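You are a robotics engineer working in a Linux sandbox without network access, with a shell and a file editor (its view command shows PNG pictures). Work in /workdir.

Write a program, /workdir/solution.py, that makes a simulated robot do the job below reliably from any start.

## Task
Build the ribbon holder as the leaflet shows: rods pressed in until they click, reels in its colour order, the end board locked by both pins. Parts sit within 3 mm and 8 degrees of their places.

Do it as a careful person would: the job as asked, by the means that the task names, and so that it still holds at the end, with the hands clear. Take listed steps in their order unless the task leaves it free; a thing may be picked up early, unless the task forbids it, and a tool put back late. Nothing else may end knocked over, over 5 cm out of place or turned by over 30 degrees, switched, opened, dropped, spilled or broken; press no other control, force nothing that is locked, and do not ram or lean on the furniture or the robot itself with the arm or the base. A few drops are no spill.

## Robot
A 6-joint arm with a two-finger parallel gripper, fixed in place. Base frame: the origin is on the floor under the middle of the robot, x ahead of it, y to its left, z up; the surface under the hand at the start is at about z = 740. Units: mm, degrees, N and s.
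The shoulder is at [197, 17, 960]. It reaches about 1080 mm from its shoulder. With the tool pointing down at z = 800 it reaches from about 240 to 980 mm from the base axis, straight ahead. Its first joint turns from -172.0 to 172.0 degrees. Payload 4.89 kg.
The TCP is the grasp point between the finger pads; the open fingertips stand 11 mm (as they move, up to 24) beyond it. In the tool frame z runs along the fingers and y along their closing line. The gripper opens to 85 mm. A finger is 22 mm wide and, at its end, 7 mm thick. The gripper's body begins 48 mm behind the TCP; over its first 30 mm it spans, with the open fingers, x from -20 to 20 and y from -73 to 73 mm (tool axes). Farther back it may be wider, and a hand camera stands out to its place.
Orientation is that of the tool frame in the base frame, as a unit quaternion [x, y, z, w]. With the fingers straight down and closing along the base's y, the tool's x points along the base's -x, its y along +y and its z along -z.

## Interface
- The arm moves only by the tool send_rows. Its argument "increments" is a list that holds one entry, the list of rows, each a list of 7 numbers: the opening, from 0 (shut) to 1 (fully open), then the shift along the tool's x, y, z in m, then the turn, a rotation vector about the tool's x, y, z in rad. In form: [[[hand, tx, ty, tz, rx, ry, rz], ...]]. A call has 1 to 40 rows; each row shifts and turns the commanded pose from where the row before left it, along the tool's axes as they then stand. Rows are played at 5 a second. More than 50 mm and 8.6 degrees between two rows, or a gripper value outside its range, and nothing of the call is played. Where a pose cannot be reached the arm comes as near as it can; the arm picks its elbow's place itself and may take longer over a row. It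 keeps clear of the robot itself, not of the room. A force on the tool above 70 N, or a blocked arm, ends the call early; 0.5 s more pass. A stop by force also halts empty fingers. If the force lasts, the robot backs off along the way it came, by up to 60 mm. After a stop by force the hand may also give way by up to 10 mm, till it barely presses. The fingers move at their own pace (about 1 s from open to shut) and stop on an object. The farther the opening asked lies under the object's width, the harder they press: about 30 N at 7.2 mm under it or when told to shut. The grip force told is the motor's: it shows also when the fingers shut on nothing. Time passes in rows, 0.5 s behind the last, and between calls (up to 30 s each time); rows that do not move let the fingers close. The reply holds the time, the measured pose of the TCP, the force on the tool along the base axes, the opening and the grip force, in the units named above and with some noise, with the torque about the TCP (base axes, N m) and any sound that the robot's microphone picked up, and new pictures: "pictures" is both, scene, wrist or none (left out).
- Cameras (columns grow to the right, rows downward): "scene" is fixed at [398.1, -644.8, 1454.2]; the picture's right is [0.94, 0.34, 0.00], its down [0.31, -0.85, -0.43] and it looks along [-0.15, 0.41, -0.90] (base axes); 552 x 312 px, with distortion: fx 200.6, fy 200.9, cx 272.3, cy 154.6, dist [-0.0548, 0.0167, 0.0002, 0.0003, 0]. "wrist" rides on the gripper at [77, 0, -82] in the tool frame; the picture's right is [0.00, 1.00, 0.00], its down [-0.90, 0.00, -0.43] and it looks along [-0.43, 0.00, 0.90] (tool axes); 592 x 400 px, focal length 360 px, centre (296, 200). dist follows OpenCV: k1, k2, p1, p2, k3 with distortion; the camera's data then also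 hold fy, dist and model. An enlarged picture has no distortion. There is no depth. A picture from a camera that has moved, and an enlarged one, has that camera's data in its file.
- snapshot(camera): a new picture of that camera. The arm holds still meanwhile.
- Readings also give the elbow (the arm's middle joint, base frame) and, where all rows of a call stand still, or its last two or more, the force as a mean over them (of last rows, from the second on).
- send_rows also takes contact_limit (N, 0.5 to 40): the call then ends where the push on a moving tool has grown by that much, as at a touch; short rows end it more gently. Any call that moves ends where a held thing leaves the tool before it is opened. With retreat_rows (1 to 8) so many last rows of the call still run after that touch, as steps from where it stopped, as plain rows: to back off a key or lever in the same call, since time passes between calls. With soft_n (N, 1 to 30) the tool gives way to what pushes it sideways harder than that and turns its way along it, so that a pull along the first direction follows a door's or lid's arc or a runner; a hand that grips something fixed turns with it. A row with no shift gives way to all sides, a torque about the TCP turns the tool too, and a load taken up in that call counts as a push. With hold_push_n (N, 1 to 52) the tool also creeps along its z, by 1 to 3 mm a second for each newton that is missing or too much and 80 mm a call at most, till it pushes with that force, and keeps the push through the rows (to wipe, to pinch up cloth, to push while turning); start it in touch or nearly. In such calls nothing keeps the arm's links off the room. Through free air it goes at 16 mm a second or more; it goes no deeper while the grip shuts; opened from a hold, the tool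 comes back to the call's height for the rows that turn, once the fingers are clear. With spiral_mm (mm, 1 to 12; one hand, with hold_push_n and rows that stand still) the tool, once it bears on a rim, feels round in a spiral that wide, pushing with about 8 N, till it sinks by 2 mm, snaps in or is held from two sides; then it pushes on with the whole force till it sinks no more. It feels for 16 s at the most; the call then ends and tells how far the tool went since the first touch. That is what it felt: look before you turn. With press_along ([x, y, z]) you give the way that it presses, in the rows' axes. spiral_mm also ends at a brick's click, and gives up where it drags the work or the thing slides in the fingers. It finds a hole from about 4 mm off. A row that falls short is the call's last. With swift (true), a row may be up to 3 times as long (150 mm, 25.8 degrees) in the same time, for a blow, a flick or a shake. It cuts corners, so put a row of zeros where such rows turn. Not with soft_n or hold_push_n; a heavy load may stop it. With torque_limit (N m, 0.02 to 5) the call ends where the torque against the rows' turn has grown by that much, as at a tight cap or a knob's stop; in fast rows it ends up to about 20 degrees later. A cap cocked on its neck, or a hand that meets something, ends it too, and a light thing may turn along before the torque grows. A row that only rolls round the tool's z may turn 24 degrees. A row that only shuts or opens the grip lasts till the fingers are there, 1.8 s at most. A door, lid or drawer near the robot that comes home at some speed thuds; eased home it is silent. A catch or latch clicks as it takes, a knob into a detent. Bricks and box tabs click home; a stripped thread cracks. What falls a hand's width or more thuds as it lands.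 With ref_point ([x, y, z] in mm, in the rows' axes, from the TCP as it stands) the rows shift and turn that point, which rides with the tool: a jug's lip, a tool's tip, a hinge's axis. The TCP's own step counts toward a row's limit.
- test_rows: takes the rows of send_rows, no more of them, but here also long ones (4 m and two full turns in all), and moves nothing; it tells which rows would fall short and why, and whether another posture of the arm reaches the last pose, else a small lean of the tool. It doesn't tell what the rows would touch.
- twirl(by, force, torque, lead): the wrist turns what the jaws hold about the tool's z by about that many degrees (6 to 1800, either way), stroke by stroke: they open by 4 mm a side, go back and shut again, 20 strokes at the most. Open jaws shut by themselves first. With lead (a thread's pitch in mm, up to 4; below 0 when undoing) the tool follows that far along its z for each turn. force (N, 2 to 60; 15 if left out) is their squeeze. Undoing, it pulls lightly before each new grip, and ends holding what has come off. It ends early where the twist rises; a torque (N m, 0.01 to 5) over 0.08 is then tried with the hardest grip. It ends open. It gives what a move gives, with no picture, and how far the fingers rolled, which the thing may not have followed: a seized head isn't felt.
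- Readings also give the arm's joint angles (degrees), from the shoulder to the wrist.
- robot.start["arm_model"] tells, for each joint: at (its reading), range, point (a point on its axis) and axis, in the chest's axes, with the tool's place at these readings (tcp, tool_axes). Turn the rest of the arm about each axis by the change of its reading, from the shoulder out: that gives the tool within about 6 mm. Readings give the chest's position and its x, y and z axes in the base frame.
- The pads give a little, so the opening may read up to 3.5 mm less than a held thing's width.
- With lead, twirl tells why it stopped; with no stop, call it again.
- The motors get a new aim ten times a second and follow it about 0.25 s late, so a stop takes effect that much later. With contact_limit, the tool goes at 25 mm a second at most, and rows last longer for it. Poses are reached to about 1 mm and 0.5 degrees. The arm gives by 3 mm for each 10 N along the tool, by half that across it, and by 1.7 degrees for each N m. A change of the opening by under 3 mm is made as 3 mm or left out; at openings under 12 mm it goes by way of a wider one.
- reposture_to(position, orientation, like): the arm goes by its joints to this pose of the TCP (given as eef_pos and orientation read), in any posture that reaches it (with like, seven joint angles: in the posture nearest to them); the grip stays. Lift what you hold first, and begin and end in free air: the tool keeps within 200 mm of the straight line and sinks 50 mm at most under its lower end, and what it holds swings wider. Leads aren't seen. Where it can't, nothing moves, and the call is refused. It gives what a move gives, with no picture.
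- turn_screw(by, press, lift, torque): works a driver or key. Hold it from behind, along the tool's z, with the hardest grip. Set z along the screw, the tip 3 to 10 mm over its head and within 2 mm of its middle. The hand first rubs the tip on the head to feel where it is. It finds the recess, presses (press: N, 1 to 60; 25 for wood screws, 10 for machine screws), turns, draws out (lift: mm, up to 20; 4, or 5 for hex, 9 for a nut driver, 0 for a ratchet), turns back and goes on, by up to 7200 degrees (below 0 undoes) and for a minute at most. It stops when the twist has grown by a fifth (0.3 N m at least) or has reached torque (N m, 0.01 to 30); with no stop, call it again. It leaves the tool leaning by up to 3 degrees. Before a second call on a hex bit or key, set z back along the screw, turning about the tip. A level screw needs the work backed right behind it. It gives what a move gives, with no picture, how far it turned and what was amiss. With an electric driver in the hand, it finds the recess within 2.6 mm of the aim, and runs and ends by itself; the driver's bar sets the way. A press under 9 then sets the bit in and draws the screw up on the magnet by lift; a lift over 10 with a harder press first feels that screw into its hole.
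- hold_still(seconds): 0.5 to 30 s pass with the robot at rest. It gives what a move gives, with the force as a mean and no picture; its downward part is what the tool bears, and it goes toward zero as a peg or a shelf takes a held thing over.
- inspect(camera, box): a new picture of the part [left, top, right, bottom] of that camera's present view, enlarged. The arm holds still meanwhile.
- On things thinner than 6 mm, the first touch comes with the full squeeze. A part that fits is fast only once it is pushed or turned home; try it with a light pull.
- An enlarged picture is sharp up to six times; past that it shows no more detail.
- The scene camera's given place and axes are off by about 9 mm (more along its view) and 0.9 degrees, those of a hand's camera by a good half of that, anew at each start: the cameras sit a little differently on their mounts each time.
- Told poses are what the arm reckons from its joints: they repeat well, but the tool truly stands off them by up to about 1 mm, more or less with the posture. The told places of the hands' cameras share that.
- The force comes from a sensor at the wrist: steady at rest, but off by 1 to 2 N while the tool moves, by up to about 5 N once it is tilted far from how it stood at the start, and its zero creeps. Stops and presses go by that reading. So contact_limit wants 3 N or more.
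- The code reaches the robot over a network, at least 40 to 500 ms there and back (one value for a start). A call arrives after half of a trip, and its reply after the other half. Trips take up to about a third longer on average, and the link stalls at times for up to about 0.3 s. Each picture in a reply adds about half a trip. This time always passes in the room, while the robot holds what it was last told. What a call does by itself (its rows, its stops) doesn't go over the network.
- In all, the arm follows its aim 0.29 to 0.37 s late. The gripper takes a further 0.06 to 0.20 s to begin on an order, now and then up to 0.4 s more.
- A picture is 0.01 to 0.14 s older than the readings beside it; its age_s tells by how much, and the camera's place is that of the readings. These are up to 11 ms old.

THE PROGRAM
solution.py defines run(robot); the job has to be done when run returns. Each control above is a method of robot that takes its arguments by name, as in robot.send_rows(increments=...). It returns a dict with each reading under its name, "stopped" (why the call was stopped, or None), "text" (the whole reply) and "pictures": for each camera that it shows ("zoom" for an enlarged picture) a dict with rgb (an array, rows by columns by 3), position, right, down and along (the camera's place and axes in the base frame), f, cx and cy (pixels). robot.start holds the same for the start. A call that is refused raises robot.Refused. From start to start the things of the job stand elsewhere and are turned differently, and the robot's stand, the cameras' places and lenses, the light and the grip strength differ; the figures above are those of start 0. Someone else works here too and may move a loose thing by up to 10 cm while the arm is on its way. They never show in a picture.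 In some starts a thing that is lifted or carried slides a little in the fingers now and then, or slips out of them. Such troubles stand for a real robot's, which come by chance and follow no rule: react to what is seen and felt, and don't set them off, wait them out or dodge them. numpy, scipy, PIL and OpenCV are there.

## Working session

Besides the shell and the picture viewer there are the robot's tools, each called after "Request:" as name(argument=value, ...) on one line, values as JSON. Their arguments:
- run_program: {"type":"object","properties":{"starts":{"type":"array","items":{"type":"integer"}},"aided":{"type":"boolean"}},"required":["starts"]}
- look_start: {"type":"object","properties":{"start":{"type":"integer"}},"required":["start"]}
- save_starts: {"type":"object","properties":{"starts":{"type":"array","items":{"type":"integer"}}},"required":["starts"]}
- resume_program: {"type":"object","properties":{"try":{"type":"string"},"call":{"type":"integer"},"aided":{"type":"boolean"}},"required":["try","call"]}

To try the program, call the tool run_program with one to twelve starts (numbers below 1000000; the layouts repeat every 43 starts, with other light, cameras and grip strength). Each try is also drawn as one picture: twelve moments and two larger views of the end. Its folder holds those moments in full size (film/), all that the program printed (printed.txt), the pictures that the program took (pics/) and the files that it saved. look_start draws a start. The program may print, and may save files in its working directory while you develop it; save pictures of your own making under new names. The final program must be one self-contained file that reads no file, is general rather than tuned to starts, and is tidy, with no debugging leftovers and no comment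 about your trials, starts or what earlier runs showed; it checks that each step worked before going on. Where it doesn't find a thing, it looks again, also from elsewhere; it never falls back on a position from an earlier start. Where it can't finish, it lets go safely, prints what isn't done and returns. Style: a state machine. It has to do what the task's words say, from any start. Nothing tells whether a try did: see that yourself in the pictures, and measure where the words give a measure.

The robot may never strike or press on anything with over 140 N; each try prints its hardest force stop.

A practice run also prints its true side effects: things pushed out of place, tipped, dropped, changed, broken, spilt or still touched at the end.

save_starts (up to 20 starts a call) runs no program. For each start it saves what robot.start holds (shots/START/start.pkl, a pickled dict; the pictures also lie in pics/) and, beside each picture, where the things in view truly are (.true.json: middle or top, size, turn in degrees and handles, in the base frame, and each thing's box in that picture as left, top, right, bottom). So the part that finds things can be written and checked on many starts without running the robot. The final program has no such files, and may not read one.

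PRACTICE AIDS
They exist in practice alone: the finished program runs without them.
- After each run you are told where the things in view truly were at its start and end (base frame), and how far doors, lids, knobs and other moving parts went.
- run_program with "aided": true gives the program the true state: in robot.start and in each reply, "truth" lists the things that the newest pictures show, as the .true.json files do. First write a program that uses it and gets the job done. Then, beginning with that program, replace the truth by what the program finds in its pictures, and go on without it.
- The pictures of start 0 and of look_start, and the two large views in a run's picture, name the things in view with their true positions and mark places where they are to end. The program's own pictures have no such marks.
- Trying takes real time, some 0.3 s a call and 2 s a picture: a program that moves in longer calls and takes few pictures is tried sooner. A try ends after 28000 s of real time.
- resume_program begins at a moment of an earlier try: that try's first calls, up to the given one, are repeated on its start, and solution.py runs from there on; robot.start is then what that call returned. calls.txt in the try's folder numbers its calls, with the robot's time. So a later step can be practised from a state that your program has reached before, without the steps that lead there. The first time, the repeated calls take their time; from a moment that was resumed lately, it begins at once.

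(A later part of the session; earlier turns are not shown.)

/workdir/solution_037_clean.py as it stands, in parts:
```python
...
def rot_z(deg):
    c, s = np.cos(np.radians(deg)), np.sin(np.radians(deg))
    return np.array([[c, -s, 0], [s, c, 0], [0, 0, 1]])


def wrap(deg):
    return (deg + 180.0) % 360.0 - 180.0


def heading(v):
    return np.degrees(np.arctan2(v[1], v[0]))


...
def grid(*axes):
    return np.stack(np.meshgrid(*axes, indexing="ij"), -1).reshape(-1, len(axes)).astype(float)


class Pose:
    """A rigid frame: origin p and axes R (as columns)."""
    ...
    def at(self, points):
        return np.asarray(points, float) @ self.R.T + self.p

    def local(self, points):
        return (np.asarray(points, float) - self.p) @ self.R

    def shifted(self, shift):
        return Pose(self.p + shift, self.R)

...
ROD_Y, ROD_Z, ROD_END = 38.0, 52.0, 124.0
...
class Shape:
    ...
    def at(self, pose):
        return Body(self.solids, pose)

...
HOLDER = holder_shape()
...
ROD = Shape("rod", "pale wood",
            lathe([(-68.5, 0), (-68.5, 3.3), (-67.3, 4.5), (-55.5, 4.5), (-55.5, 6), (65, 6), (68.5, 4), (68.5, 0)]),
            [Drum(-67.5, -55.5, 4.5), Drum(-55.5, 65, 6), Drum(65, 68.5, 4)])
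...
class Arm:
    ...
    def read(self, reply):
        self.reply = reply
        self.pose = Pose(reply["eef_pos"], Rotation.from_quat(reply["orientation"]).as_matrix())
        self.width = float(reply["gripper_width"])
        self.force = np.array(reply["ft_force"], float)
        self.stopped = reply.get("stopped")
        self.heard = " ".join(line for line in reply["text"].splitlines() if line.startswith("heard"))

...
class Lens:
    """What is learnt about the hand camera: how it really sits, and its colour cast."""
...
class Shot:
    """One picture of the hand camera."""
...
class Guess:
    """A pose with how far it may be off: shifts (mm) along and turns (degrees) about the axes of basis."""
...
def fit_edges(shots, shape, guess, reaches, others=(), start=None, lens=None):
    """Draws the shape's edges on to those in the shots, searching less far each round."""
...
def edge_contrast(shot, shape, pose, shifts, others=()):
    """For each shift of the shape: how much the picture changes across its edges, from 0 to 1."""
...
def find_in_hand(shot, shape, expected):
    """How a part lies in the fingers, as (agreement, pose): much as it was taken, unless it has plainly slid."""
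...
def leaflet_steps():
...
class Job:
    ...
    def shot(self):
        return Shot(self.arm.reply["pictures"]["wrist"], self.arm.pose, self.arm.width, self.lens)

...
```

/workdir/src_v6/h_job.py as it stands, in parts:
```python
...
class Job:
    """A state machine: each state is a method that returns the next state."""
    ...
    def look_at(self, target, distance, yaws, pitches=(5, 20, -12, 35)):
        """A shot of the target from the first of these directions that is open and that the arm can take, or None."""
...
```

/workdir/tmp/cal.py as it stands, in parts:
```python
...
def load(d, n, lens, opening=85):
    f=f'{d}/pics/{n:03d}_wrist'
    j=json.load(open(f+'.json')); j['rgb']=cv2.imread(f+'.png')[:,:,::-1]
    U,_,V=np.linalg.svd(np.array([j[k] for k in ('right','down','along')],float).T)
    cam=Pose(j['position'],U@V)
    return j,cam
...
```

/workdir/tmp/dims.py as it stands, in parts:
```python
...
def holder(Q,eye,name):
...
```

```bash
cd /workdir && cat tmp/ih4.py; ls runs | sed 's/_start.*//' | uniq -c | tail -12; ls runs/036_start161; grep -n "def measure" -A14 src/*.py; nproc
```

```text
import sys,re,glob
import numpy as np
np.set_printoptions(suppress=True,linewidth=200,precision=2)
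def nums(s): return [float(x) for x in re.findall(r'-?\d+\.?\d*(?:e-?\d+)?',s)]
rows={}
for d in sorted(sum((glob.glob(f'/workdir/runs/{a}*') for a in sys.argv[1:]),[])):
    for l in open(d+'/trace.txt'):
        if l.startswith('['): state=l.split(); continue
        if 'measure' in l and 'true-est' in l and state[2]=='carry':
            n=nums(l); rows.setdefault(state[-1],[]).append((d.split('/')[-1],state[3],n[0],n[5],*n[-4:]))
for k,r in rows.items():
    a=np.array([x[2:] for x in r]); print(k,len(a),'share min',a[:,0].min(),'true-est mean',a[:,2:5].mean(0),'sd',a[:,2:5].std(0),'max',np.abs(a[:,2:5]).max(0))
    for x in r:
        tilt=abs(x[-1]-90) if k in('rod','reel') else x[-1]
        if k!='board' and abs(abs(x[3])-tilt)>2.5 and abs(x[3])>1 or max(map(abs,x[4:7]))>2.3: print('    ',x)
      2 027
      6 028
     12 029
      4 030
      4 031
     12 032
      8 033
     12 034
      6 035
     12 036
     12 037
      1 038
calls.txt
film
film.png
log.pkl
pics
printed.txt
solution.py
trace.txt
src/h_job.py:368:    def measure(self, shot):
src/h_job.py-369-        """Finds in one shot how the part lies in the fingers, and the holder behind it. Returns whether it could."""
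src/h_job.py-370-        shape, tool = self.thing.shape, shot.tool
src/h_job.py-371-        share, pose = find_in_hand(shot, shape, tool * self.held)
src/h_job.py-372-        if share < 0.35:
src/h_job.py-373-            return False
src/h_job.py-374-        self.held = tool.inv() * pose
src/h_job.py-375-        others = [thing.body for thing in self.room.mounted] + [shape.at(pose)]
src/h_job.py-376-        guess = Guess(self.room.holder, (0.7, 0.7, 0.5), (0.05, 0.05, 0.15))
src/h_job.py-377-        self.site = fit_edges([shot], HOLDER, guess, (4, 3, 2), others)
src/h_job.py-378-        return True
src/h_job.py-379-
src/h_job.py-380-    def carry(self):
src/h_job.py-381-        """Brings the part before its place and measures it there, till the two agree."""
src/h_job.py-382-        shape, self.site = self.step.shape, self.room.holder
2
```

```bash
cd /workdir && cp solution_037_clean.py tmp/sol37.py && cat > tmp/site_prep.py <<'E'
import sys, glob, pickle, os, cv2, numpy as np
sys.path.insert(0,'/workdir/tmp')
from sol37 import *
from multiprocessing import Pool
STEPS={s.name:s for s in leaflet_steps()}
def mkshot(e):
    lens=Lens(); lens.mount=Pose(*e['mount']); lens.balance=e['balance']
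    p=dict(e['pic']); p['rgb']=cv2.imdecode(p['rgb'],1)
    return Shot(p,Pose(e['eef'],Rotation.from_quat(e['quat']).as_matrix()),e['width'],lens)
def shape_of(kind,colour):
    return next(s.shape for s in STEPS.values() if s.shape.kind==kind and (kind!='reel' or s.shape.colour==colour))
def one(d):
    if not os.path.exists(d+'/log.pkl'): return []
    log=pickle.load(open(d+'/log.pkl','rb')); out=[]
    H=Pose(*log[-1]['holder']); true=None
    for e in log[::-1]:
        rods=[t for t in e['truth'] or [] if t['name']=='holder rod']
        if len(rods)==2 and all(np.linalg.norm(np.abs(H.local(t['centre']))-(55.5,38,52))<5 for t in rods):
            rods.sort(key=lambda t:H.local(t['centre'])[1]); a,b=(np.array(t['centre']) for t in rods)
            R=rot_z(round((heading(b-a)-90)/5)*5); true=Pose((a+b)/2-R@(55.5,0,52),R); break
    if true is None: return []
    for k,e in enumerate(log):
        if e['tag']!='carry' or e['held'] is None: continue
        step=STEPS[e['step']]; shot=mkshot(e)
        share,pose=find_in_hand(shot,step.shape,shot.tool*Pose(*e['held']))
        ts=[t for t in e['truth'] if step.shape.kind in t['name'].split() and 'rest' not in t['name'] and 'cradle' not in t['name']]
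        if not ts or share<0.35: continue
        t=min(ts,key=lambda t:np.linalg.norm(np.array(t['centre'])-pose.p))
        out.append(dict(d=d,k=k,e=e,pose=(pose.p,pose.R),true_part=np.array(t['centre']),true=(true.p,true.R)))
    return out
if __name__=='__main__':
    ds=sorted(sum((glob.glob(f'/workdir/runs/{a}*') for a in ('032','034','036','038')),[]))
    with Pool(2) as P: res=sum(P.map(one,ds),[])
    pickle.dump(res,open('/workdir/tmp/site.pkl','wb')); print(len(res))
    seen=set()
    np.set_printoptions(suppress=True,precision=2)
    for r in res:
        if r['d'] not in seen:
            seen.add(r['d']); H=Pose(*r['e']['holder']); T=Pose(*r['true'])
            print(r['d'][-12:],T.p,T.local(H.at((100,0,30)))-(100,0,30),round(wrap(heading(H.R[:,0])-heading(T.R[:,0])),2))
E
time OMP_NUM_THREADS=1 python3 tmp/site_prep.py
```

```text
461
032_start130 [ 498.5 -475.   740. ] [-0.03  1.58 -0.82] 0.36
032_start131 [ 648.5 -525.   740. ] [-0.39 -0.19 -0.35] 0.11
032_start132 [ 548.5 -525.   740. ] [-0.99  0.09 -0.44] 0.05
032_start133 [425.  498.5 740. ] [-0.24 -0.18 -0.25] -0.02
032_start134 [ 548.5 -475.   740. ] [-0.55 -0.64 -0.83] 0.21
032_start135 [575.   49.5 740. ] [ 0.74  0.04 -0.09] 0.19
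032_start136 [425.  448.5 740. ] [-0.44 -0.88  0.42] -0.3
032_start137 [653.24 -89.26 740.  ] [-0.41 -0.67 -0.35] -0.45
032_start138 [425.  498.5 740. ] [ 0.22  0.05 -0.77] -0.2
032_start139 [ 648.5 -525.   740. ] [ 0.01  1.14 -1.34] 1.04
032_start140 [425.  649.5 740. ] [ 0.46 -0.16 -0.43] 0.12
032_start141 [425.  448.5 740. ] [-0.39  0.13 -0.43] 0.26
034_start150 [ 498.5 -575.   740. ] [-0.09  0.64 -0.25] -0.05
034_start151 [425.  548.5 740. ] [-0.91  0.31 -1.09] 0.28
034_start152 [ 498.5 -525.   740. ] [-0.44  0.64 -0.8 ] 0.42
034_start153 [425.  549.5 740. ] [ 0.63  0.44 -0.37] -0.23
034_start154 [ 498.5 -475.   740. ] [-0.01  0.51 -0.33] -0.12
034_start155 [425.  548.5 740. ] [-0.21 -0.46 -0.89] 0.27
034_start156 [ 498.5 -525.   740. ] [ 0.89  0.02 -0.68] -0.18
034_start157 [425.  598.5 740. ] [ 0.19  0.85 -1.56] 0.64
034_start169 [ 548.5 -475.   740. ] [-0.55 -0.09 -0.57] 0.07
034_start170 [ 548.5 -525.   740. ] [-0.44  0.16 -1.07] 0.59
034_start171 [425.  598.5 740. ] [ 0.46 -0.18 -0.45] 0.09
034_start172 [ 448.5 -575.   740. ] [0.6  0.36 0.09] 0.04
036_start161 [ 498.5 -525.   740. ] [-0.58 -0.32 -0.47] -0.32
036_start164 [ 598.5 -525.   740. ] [-1.21 -0.86  0.62] 0.12
036_start165 [ 498.5 -475.   740. ] [-0.51 -0.36  0.09] -0.08
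036_start166 [425.  598.5 740. ] [-0.34 -0.12 -0.1 ] -0.33
036_start167 [425.  598.5 740. ] [-0.89  0.44 -1.58] 0.19
036_start168 [ 448.5 -575.   740. ] [-1.21  0.28 -0.37] 0.16
036_start173 [ 498.5 -475.   740. ] [-1.66 -0.51  0.81] 0.0
036_start174 [ 648.5 -525.   740. ] [-0.28  0.02  0.12] 0.02
036_start175 [ 548.5 -525.   740. ] [ 0.23 -0.38 -0.23] -0.15
036_start176 [425.  498.5 740. ] [-0.1   0.64  0.08] -0.23
036_start177 [ 548.5 -475.   740. ] [-0.71  0.41 -0.49] 0.03
036_start178 [575.   48.5 740. ] [-0.45  0.07 -0.27] -0.08
_start770173 [ 448.5 -575.   740. ] [ 0.14  2.44 -0.51] 0.6
real	2m57.848s
user	5m25.711s
sys	0m5.186s
```

```bash
cd /workdir && cat > tmp/site_eval.py <<'E'
import sys; sys.path.insert(0,'/workdir/tmp')
from site_prep import *
np.set_printoptions(suppress=True,precision=2,linewidth=200)
res=pickle.load(open('/workdir/tmp/site.pkl','rb'))
def old(shot,H,others,place): return fit_edges([shot],HOLDER,Guess(H,(0.7,0.7,0.5),(0.05,0.05,0.15)),(4,3,2),others)
def mk(sp,yaw,reaches,z=0.5):
    return lambda shot,H,others,place: fit_edges([shot],HOLDER,Guess(H,(sp,sp,z),(0.05,0.05,yaw)),reaches,others)
def mks(sp,yaw,z=0.5,span=3.0,pen=0.004):
    def f(shot,H,others,place):
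        shifts=grid(*[np.arange(-span,span+0.01,0.5)]*2,[0])
        sc=edge_contrast(shot,HOLDER,H,shifts,others)-pen*(shifts**2).sum(1)
        start=H.shifted(shifts[sc.argmax()])
        return fit_edges([shot],HOLDER,Guess(H,(sp,sp,z),(0.05,0.05,yaw)),(4,3,2),others,start)
    return f
WAYS={'none':lambda shot,H,o,p:H,'old':old,'w8':mk(0.7,0.15,(9,6,4,3,2)),'w8s1.5':mk(1.5,0.3,(9,6,4,3,2)),'w12s1.5':mk(1.5,0.3,(12,9,6,4,3,2)),'srch':mks(1.5,0.3),'srch.7':mks(0.7,0.15)}
def one(r,bias=(0,0,0)):
    e=r['e']; shot=mkshot(e); step=STEPS[e['step']]; H=Pose(*e['holder']); T=Pose(*r['true'])*Pose((-0.5,0,0)); pose=Pose(*r['pose'])
    others=[shape_of(k,c).at(Pose(p,R)) for k,c,p,R,m in e['things'] if m]+[step.shape.at(pose)]
    aim=step.place.p*(0,1,1)+(0,0,0) if step.shape is ROD else np.array([ROD_END,*step.place.p[1:]]) if step.shape.kind!='pin' else step.place.p
    out={}
    for name,f in WAYS.items():
        site=f(shot,H.shifted(H.R@np.array(bias,float)),others,step.place)
        out[name]=((r['true_part']-T.at(aim))-(pose.p-site.at(aim)))@H.R
    return out
def both(r):
    rng=np.random.default_rng(r['k']+len(r['d'])+int(r['d'][-3:])); a=rng.uniform(0,6.28)
    return one(r),one(r,(2.2*np.cos(a),2.2*np.sin(a),0))
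if __name__=='__main__':
    with Pool(2) as P: outs=P.map(both,res)
    pickle.dump(outs,open('/workdir/tmp/site_out.pkl','wb'))
    for j,title in enumerate(('plain','biased 2.2')):
      print(title)
      for kind in ('rod','reel','board','pin'):
        for name in WAYS:
            a=np.array([o[j][name] for r,o in zip(res,outs) if STEPS[r['e']['step']].shape.kind==kind and '770173' not in r['d']])
            b=np.array([o[j][name] for r,o in zip(res,outs) if STEPS[r['e']['step']].shape.kind==kind and '770173' in r['d']])
            print(f'{kind:6}{name:8}',len(a),'mean',a.mean(0),'sd',a.std(0),'p95',np.percentile(np.abs(a),95,axis=0),'max',np.abs(a).max(0),' 770173',b.mean(0))
E
time OMP_NUM_THREADS=1 python3 tmp/site_eval.py
```

```text
plain
rod   none     72 mean [0.07 0.04 0.05] sd [0.53 0.54 0.53] p95 [1.04 1.1  0.92] max [1.61 1.63 1.35]  770173 [-0.11 -0.95  1.03]
rod   old      72 mean [ 0.16 -0.09  0.28] sd [0.39 0.54 0.48] p95 [0.91 0.95 1.11] max [1.22 1.85 1.37]  770173 [ 0.08 -0.86  0.98]
rod   w8       72 mean [ 0.16 -0.08  0.28] sd [0.39 0.54 0.48] p95 [0.91 0.95 1.11] max [1.22 1.86 1.37]  770173 [ 0.08 -0.87  0.95]
rod   w8s1.5   72 mean [ 0.16 -0.08  0.28] sd [0.39 0.54 0.48] p95 [0.91 0.94 1.12] max [1.22 1.85 1.37]  770173 [ 0.08 -0.86  0.95]
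rod   w12s1.5  72 mean [ 0.16 -0.08  0.28] sd [0.39 0.54 0.48] p95 [0.91 0.93 1.12] max [1.22 1.85 1.39]  770173 [ 0.08 -0.87  0.97]
rod   srch     72 mean [ 0.16 -0.08  0.28] sd [0.39 0.54 0.48] p95 [0.91 0.94 1.12] max [1.22 1.86 1.37]  770173 [ 0.08 -0.86  0.96]
rod   srch.7   72 mean [ 0.16 -0.08  0.28] sd [0.39 0.54 0.48] p95 [0.91 0.95 1.11] max [1.23 1.85 1.38]  770173 [ 0.08 -0.86  0.96]
reel  none     261 mean [ 0.49  0.2  -0.37] sd [0.57 0.48 0.46] p95 [1.4  1.03 1.08] max [2.03 1.56 1.59]  770173 [ 0.96  0.56 -0.11]
reel  old      261 mean [-0.17  0.03 -0.13] sd [0.5  0.36 0.4 ] p95 [0.96 0.72 0.77] max [1.49 0.98 1.03]  770173 [ 0.2  -0.02  0.13]
reel  w8       261 mean [-0.19  0.03 -0.13] sd [0.5  0.35 0.4 ] p95 [0.97 0.71 0.76] max [1.5  0.98 1.01]  770173 [ 0.17 -0.03  0.14]
reel  w8s1.5   261 mean [-0.29  0.03 -0.17] sd [0.54 0.37 0.4 ] p95 [1.12 0.75 0.8 ] max [1.65 1.21 1.05]  770173 [ 0.08 -0.    0.11]
reel  w12s1.5  261 mean [-0.29  0.03 -0.17] sd [0.53 0.37 0.4 ] p95 [1.12 0.74 0.8 ] max [1.66 1.2  1.06]  770173 [ 0.06 -0.01  0.1 ]
reel  srch     261 mean [-0.29  0.03 -0.17] sd [0.54 0.37 0.41] p95 [1.12 0.74 0.8 ] max [1.71 1.16 1.05]  770173 [ 0.06 -0.01  0.11]
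reel  srch.7   261 mean [-0.19  0.03 -0.13] sd [0.5  0.36 0.4 ] p95 [0.98 0.71 0.78] max [1.5  0.98 1.02]  770173 [ 0.18 -0.03  0.14]
board none     37 mean [ 0.19 -0.08  0.16] sd [0.5  0.64 0.73] p95 [1.05 1.2  1.35] max [1.28 1.6  2.16]  770173 [-0.93  2.37 -0.26]
board old      37 mean [-0.   -0.06  0.49] sd [0.4  0.49 0.73] p95 [0.67 0.8  1.55] max [1.27 1.42 1.94]  770173 [-1.71  0.28 -0.09]
board w8       37 mean [-0.   -0.06  0.49] sd [0.4  0.49 0.74] p95 [0.68 0.8  1.55] max [1.27 1.43 1.96]  770173 [-1.69  0.28 -0.09]
board w8s1.5   37 mean [-0.01 -0.06  0.48] sd [0.4  0.49 0.73] p95 [0.68 0.79 1.55] max [1.28 1.42 1.97]  770173 [-1.87  0.17 -0.36]
board w12s1.5  37 mean [-0.01 -0.06  0.48] sd [0.41 0.49 0.73] p95 [0.67 0.79 1.56] max [1.28 1.43 1.97]  770173 [-1.86  0.15 -0.37]
board srch     37 mean [-0.01 -0.06  0.48] sd [0.4  0.49 0.73] p95 [0.68 0.8  1.55] max [1.28 1.43 1.97]  770173 [-1.87  0.16 -0.36]
board srch.7   37 mean [-0.   -0.06  0.49] sd [0.41 0.49 0.73] p95 [0.68 0.8  1.55] max [1.27 1.43 1.93]  770173 [-1.68  0.26 -0.09]
pin   none     78 mean [ 0.4   0.08 -0.59] sd [0.83 0.92 0.89] p95 [1.83 1.89 1.85] max [2.96 2.66 4.73]  770173 [ 0.8   2.22 -0.93]
pin   old      78 mean [ 0.18  0.04 -0.63] sd [0.54 0.48 0.93] p95 [1.09 1.01 2.01] max [1.8  1.89 4.69]  770173 [ 0.62  1.87 -0.95]
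pin   w8       78 mean [ 0.2  -0.03 -0.64] sd [0.55 0.33 0.94] p95 [1.11 0.66 2.03] max [1.8  0.97 4.69]  770173 [ 0.43 -0.15 -0.99]
pin   w8s1.5   78 mean [ 0.19 -0.03 -0.61] sd [0.54 0.33 0.93] p95 [1.15 0.64 1.97] max [1.8  0.97 4.74]  770173 [ 0.37 -0.19 -0.93]
pin   w12s1.5  78 mean [ 0.19 -0.03 -0.61] sd [0.55 0.33 0.93] p95 [1.17 0.64 1.97] max [1.79 0.95 4.74]  770173 [ 0.35 -0.18 -0.93]
pin   srch     78 mean [ 0.19 -0.03 -0.61] sd [0.55 0.33 0.93] p95 [1.19 0.64 1.97] max [1.78 0.96 4.74]  770173 [ 0.34 -0.19 -0.94]
pin   srch.7   78 mean [ 0.19 -0.03 -0.63] sd [0.54 0.33 0.94] p95 [1.1  0.67 2.03] max [1.8  0.96 4.69]  770173 [ 0.43 -0.17 -1.01]
biased 2.2
rod   none     72 mean [ 0.48 -0.48  0.05] sd [1.69 1.36 0.53] p95 [2.71 2.53 0.92] max [3.15 3.01 1.35]  770173 [ 1.7  -2.19  1.03]
rod   old      72 mean [ 0.52 -0.12  0.14] sd [0.94 0.71 0.55] p95 [2.35 1.45 1.09] max [2.93 2.4  1.38]  770173 [ 0.94 -1.    0.94]
rod   w8       72 mean [ 0.16 -0.1   0.28] sd [0.38 0.54 0.49] p95 [0.9  0.96 1.13] max [1.23 1.85 1.37]  770173 [ 0.09 -0.92  0.97]
rod   w8s1.5   72 mean [ 0.16 -0.09  0.28] sd [0.38 0.54 0.48] p95 [0.9  0.94 1.12] max [1.22 1.86 1.38]  770173 [ 0.08 -0.88  0.97]
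rod   w12s1.5  72 mean [ 0.16 -0.09  0.28] sd [0.39 0.54 0.48] p95 [0.91 0.94 1.11] max [1.21 1.85 1.38]  770173 [ 0.08 -0.87  0.96]
rod   srch     72 mean [ 0.16 -0.09  0.28] sd [0.39 0.54 0.48] p95 [0.91 0.94 1.12] max [1.22 1.86 1.38]  770173 [ 0.08 -0.88  0.96]
rod   srch.7   72 mean [ 0.16 -0.1   0.28] sd [0.38 0.54 0.48] p95 [0.9  0.96 1.14] max [1.22 1.84 1.35]  770173 [ 0.09 -0.92  0.97]
reel  none     261 mean [ 0.44 -0.25 -0.37] sd [1.81 1.41 0.46] p95 [3.1  2.56 1.08] max [4.08 3.08 1.59]  770173 [ 0.41 -0.21 -0.11]
reel  old      261 mean [ 0.17  0.02 -0.19] sd [1.09 0.52 0.43] p95 [2.4  1.1  0.85] max [3.64 1.98 1.54]  770173 [ 0.37  0.11 -0.08]
reel  w8       261 mean [-0.19  0.02 -0.14] sd [0.63 0.45 0.42] p95 [1.2  0.86 0.84] max [3.09 1.97 1.38]  770173 [ 0.14 -0.15  0.15]
reel  w8s1.5   261 mean [-0.31  0.02 -0.17] sd [0.59 0.36 0.4 ] p95 [1.15 0.72 0.82] max [3.28 1.   1.05]  770173 [ 0.03 -0.04  0.1 ]
reel  w12s1.5  261 mean [-0.36  0.02 -0.17] sd [0.71 0.37 0.4 ] p95 [1.34 0.73 0.82] max [3.98 1.12 1.05]  770173 [ 0.03 -0.03  0.1 ]
reel  srch     261 mean [-0.29  0.03 -0.17] sd [0.54 0.39 0.4 ] p95 [1.13 0.74 0.82] max [1.65 1.84 1.05]  770173 [ 0.03 -0.04  0.1 ]
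reel  srch.7   261 mean [-0.18  0.02 -0.14] sd [0.6  0.45 0.42] p95 [1.18 0.83 0.85] max [1.66 1.95 1.37]  770173 [ 0.12 -0.13  0.13]
board none     37 mean [ 0.53 -0.43  0.16] sd [1.71 1.69 0.73] p95 [2.62 3.1  1.35] max [2.87 3.8  2.16]  770173 [-2.15  4.21 -0.26]
board old      37 mean [ 0.01 -0.19  0.45] sd [0.4  0.71 0.76] p95 [0.7  1.53 1.55] max [1.16 2.35 2.09]  770173 [-1.94  3.35 -0.18]
board w8       37 mean [ 0.01 -0.06  0.5 ] sd [0.4  0.5  0.75] p95 [0.7  0.82 1.57] max [1.22 1.43 2.07]  770173 [-1.77  1.53  0.03]
board w8s1.5   37 mean [-0.01 -0.06  0.48] sd [0.4  0.49 0.74] p95 [0.68 0.79 1.55] max [1.27 1.43 2.  ]  770173 [-1.85  0.18 -0.27]
board w12s1.5  37 mean [-0.01 -0.06  0.48] sd [0.4  0.49 0.74] p95 [0.68 0.79 1.54] max [1.27 1.42 2.  ]  770173 [-1.85  0.19 -0.27]
board srch     37 mean [-0.01 -0.06  0.48] sd [0.4  0.49 0.74] p95 [0.68 0.78 1.54] max [1.27 1.43 2.  ]  770173 [-1.85  0.19 -0.27]
board srch.7   37 mean [ 0.01 -0.06  0.5 ] sd [0.4  0.5  0.75] p95 [0.7  0.82 1.56] max [1.21 1.43 2.08]  770173 [-1.74  0.62  0.12]
pin   none     78 mean [ 0.04 -0.13 -0.59] sd [1.75 1.68 0.89] p95 [2.98 2.97 1.85] max [3.89 3.35 4.73]  770173 [-0.33  4.04 -0.93]
pin   old      78 mean [ 0.23 -0.01 -0.55] sd [1.15 1.19 0.89] p95 [2.6  2.93 1.83] max [3.54 3.53 4.53]  770173 [ 0.46  3.57 -0.75]
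pin   w8       78 mean [ 0.15  0.02 -0.55] sd [0.56 0.56 0.93] p95 [1.1  0.77 1.99] max [1.78 2.91 4.53]  770173 [ 0.47  3.5  -0.76]
pin   w8s1.5   78 mean [ 0.18 -0.03 -0.59] sd [0.55 0.33 0.92] p95 [1.15 0.65 1.86] max [1.79 0.95 4.69]  770173 [ 0.41  0.86 -0.89]
pin   w12s1.5  78 mean [ 0.18 -0.03 -0.59] sd [0.55 0.33 0.92] p95 [1.17 0.65 1.87] max [1.79 0.95 4.69]  770173 [ 0.39 -0.17 -0.96]
pin   srch     78 mean [ 0.18 -0.01 -0.59] sd [0.55 0.37 0.92] p95 [1.16 0.66 1.87] max [1.8  1.49 4.7 ]  770173 [ 0.37 -0.18 -0.94]
pin   srch.7   78 mean [ 0.15 -0.   -0.56] sd [0.56 0.47 0.93] p95 [1.09 0.69 1.99] max [1.77 2.89 4.53]  770173 [ 0.44  1.13 -0.76]
real	1m8.754s
user	2m14.392s
sys	0m0.352s
```

```bash
cd /workdir && python3 - <<'E'
p='src/h_job.py'; s=open(p).read()
s=s.replace("""        guess = Guess(self.room.holder, (0.7, 0.7, 0.5), (0.05, 0.05, 0.15))
        self.site = fit_edges([shot], HOLDER, guess, (4, 3, 2), others)""","""        guess = Guess(self.room.holder, (1.2, 1.2, 0.5), (0.05, 0.05, 0.25))
        self.site = fit_edges([shot], HOLDER, guess, (9, 7, 5, 4, 3, 2), others)""")
open(p,'w').write(s)
E
cat > tmp/calx.py <<'E'

def _extra(self):
    middle = self.room.holder.at((65, 0, 30))
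    for yaws in ((115, 100), (180, 165, -165), (-115, -100)):
        self.look_at(middle, 290, yaws, (5, 15, -5))
    return None
Job.study_rest = _extra
E
./build.sh tmp/tail.py tmp/calx.py
python3 - <<'E'
import re,glob
import numpy as np
np.set_printoptions(suppress=True,linewidth=200,precision=2)
def nums(s): return [float(x) for x in re.findall(r'-?\d+\.?\d*(?:e-?\d+)?',s)]
for d in sorted(sum((glob.glob(f'/workdir/runs/{a}*') for a in ('032','034','036','038')),[])):
    r=[]
    for l in open(d+'/trace.txt'):
        if l.startswith('['): state=l.split(); continue
        if 'measure' in l and state[2]=='carry' and state[-1] in('rod',): r.append(nums(l)[:7])
    a=np.median(np.array(r),0); print(d[-12:],a[2],a[6],end=' | ')
E
```

```text
032_start130 -0.6499999999999999 -0.25 | 032_start131 1.1 -0.1 | 032_start132 0.1 -0.05 | 032_start133 0.55 0.0 | 032_start134 0.1 0.0 | 032_start135 0.5 -0.2 | 032_start136 1.3 0.3 | 032_start137 0.6499999999999999 0.45 | 032_start138 -0.05 0.25 | 032_start139 -0.7 -1.0 | 032_start140 -0.30000000000000004 -0.1 | 032_start141 0.05 -0.2 | 034_start150 -0.55 -0.05 | 034_start151 0.3 -0.2 | 034_start152 -0.25 -0.35 | 034_start153 -0.2 0.30000000000000004 | 034_start154 -0.55 0.1 | 034_start155 0.4 -0.25 | 034_start156 0.15000000000000002 0.1 | 034_start157 0.05 -0.55 | 034_start169 0.30000000000000004 -0.1 | 034_start170 0.0 -0.55 | 034_start171 0.0 -0.15000000000000002 | 034_start172 0.05 0.05 | 036_start161 0.05 0.35 | 036_start164 0.75 -0.1 | 036_start165 0.05 0.2 | 036_start166 0.45 0.3 | 036_start167 0.55 -0.1 | 036_start168 -0.25 -0.05 | 036_start173 0.7 -0.05 | 036_start174 -0.15000000000000002 0.0 | 036_start175 0.30000000000000004 0.15 | 036_start176 -0.15000000000000002 0.2 | 036_start177 -0.25 0.05 | 036_start178 -0.15000000000000002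 0.0 | _start770173 -1.25 -0.7 | 
```

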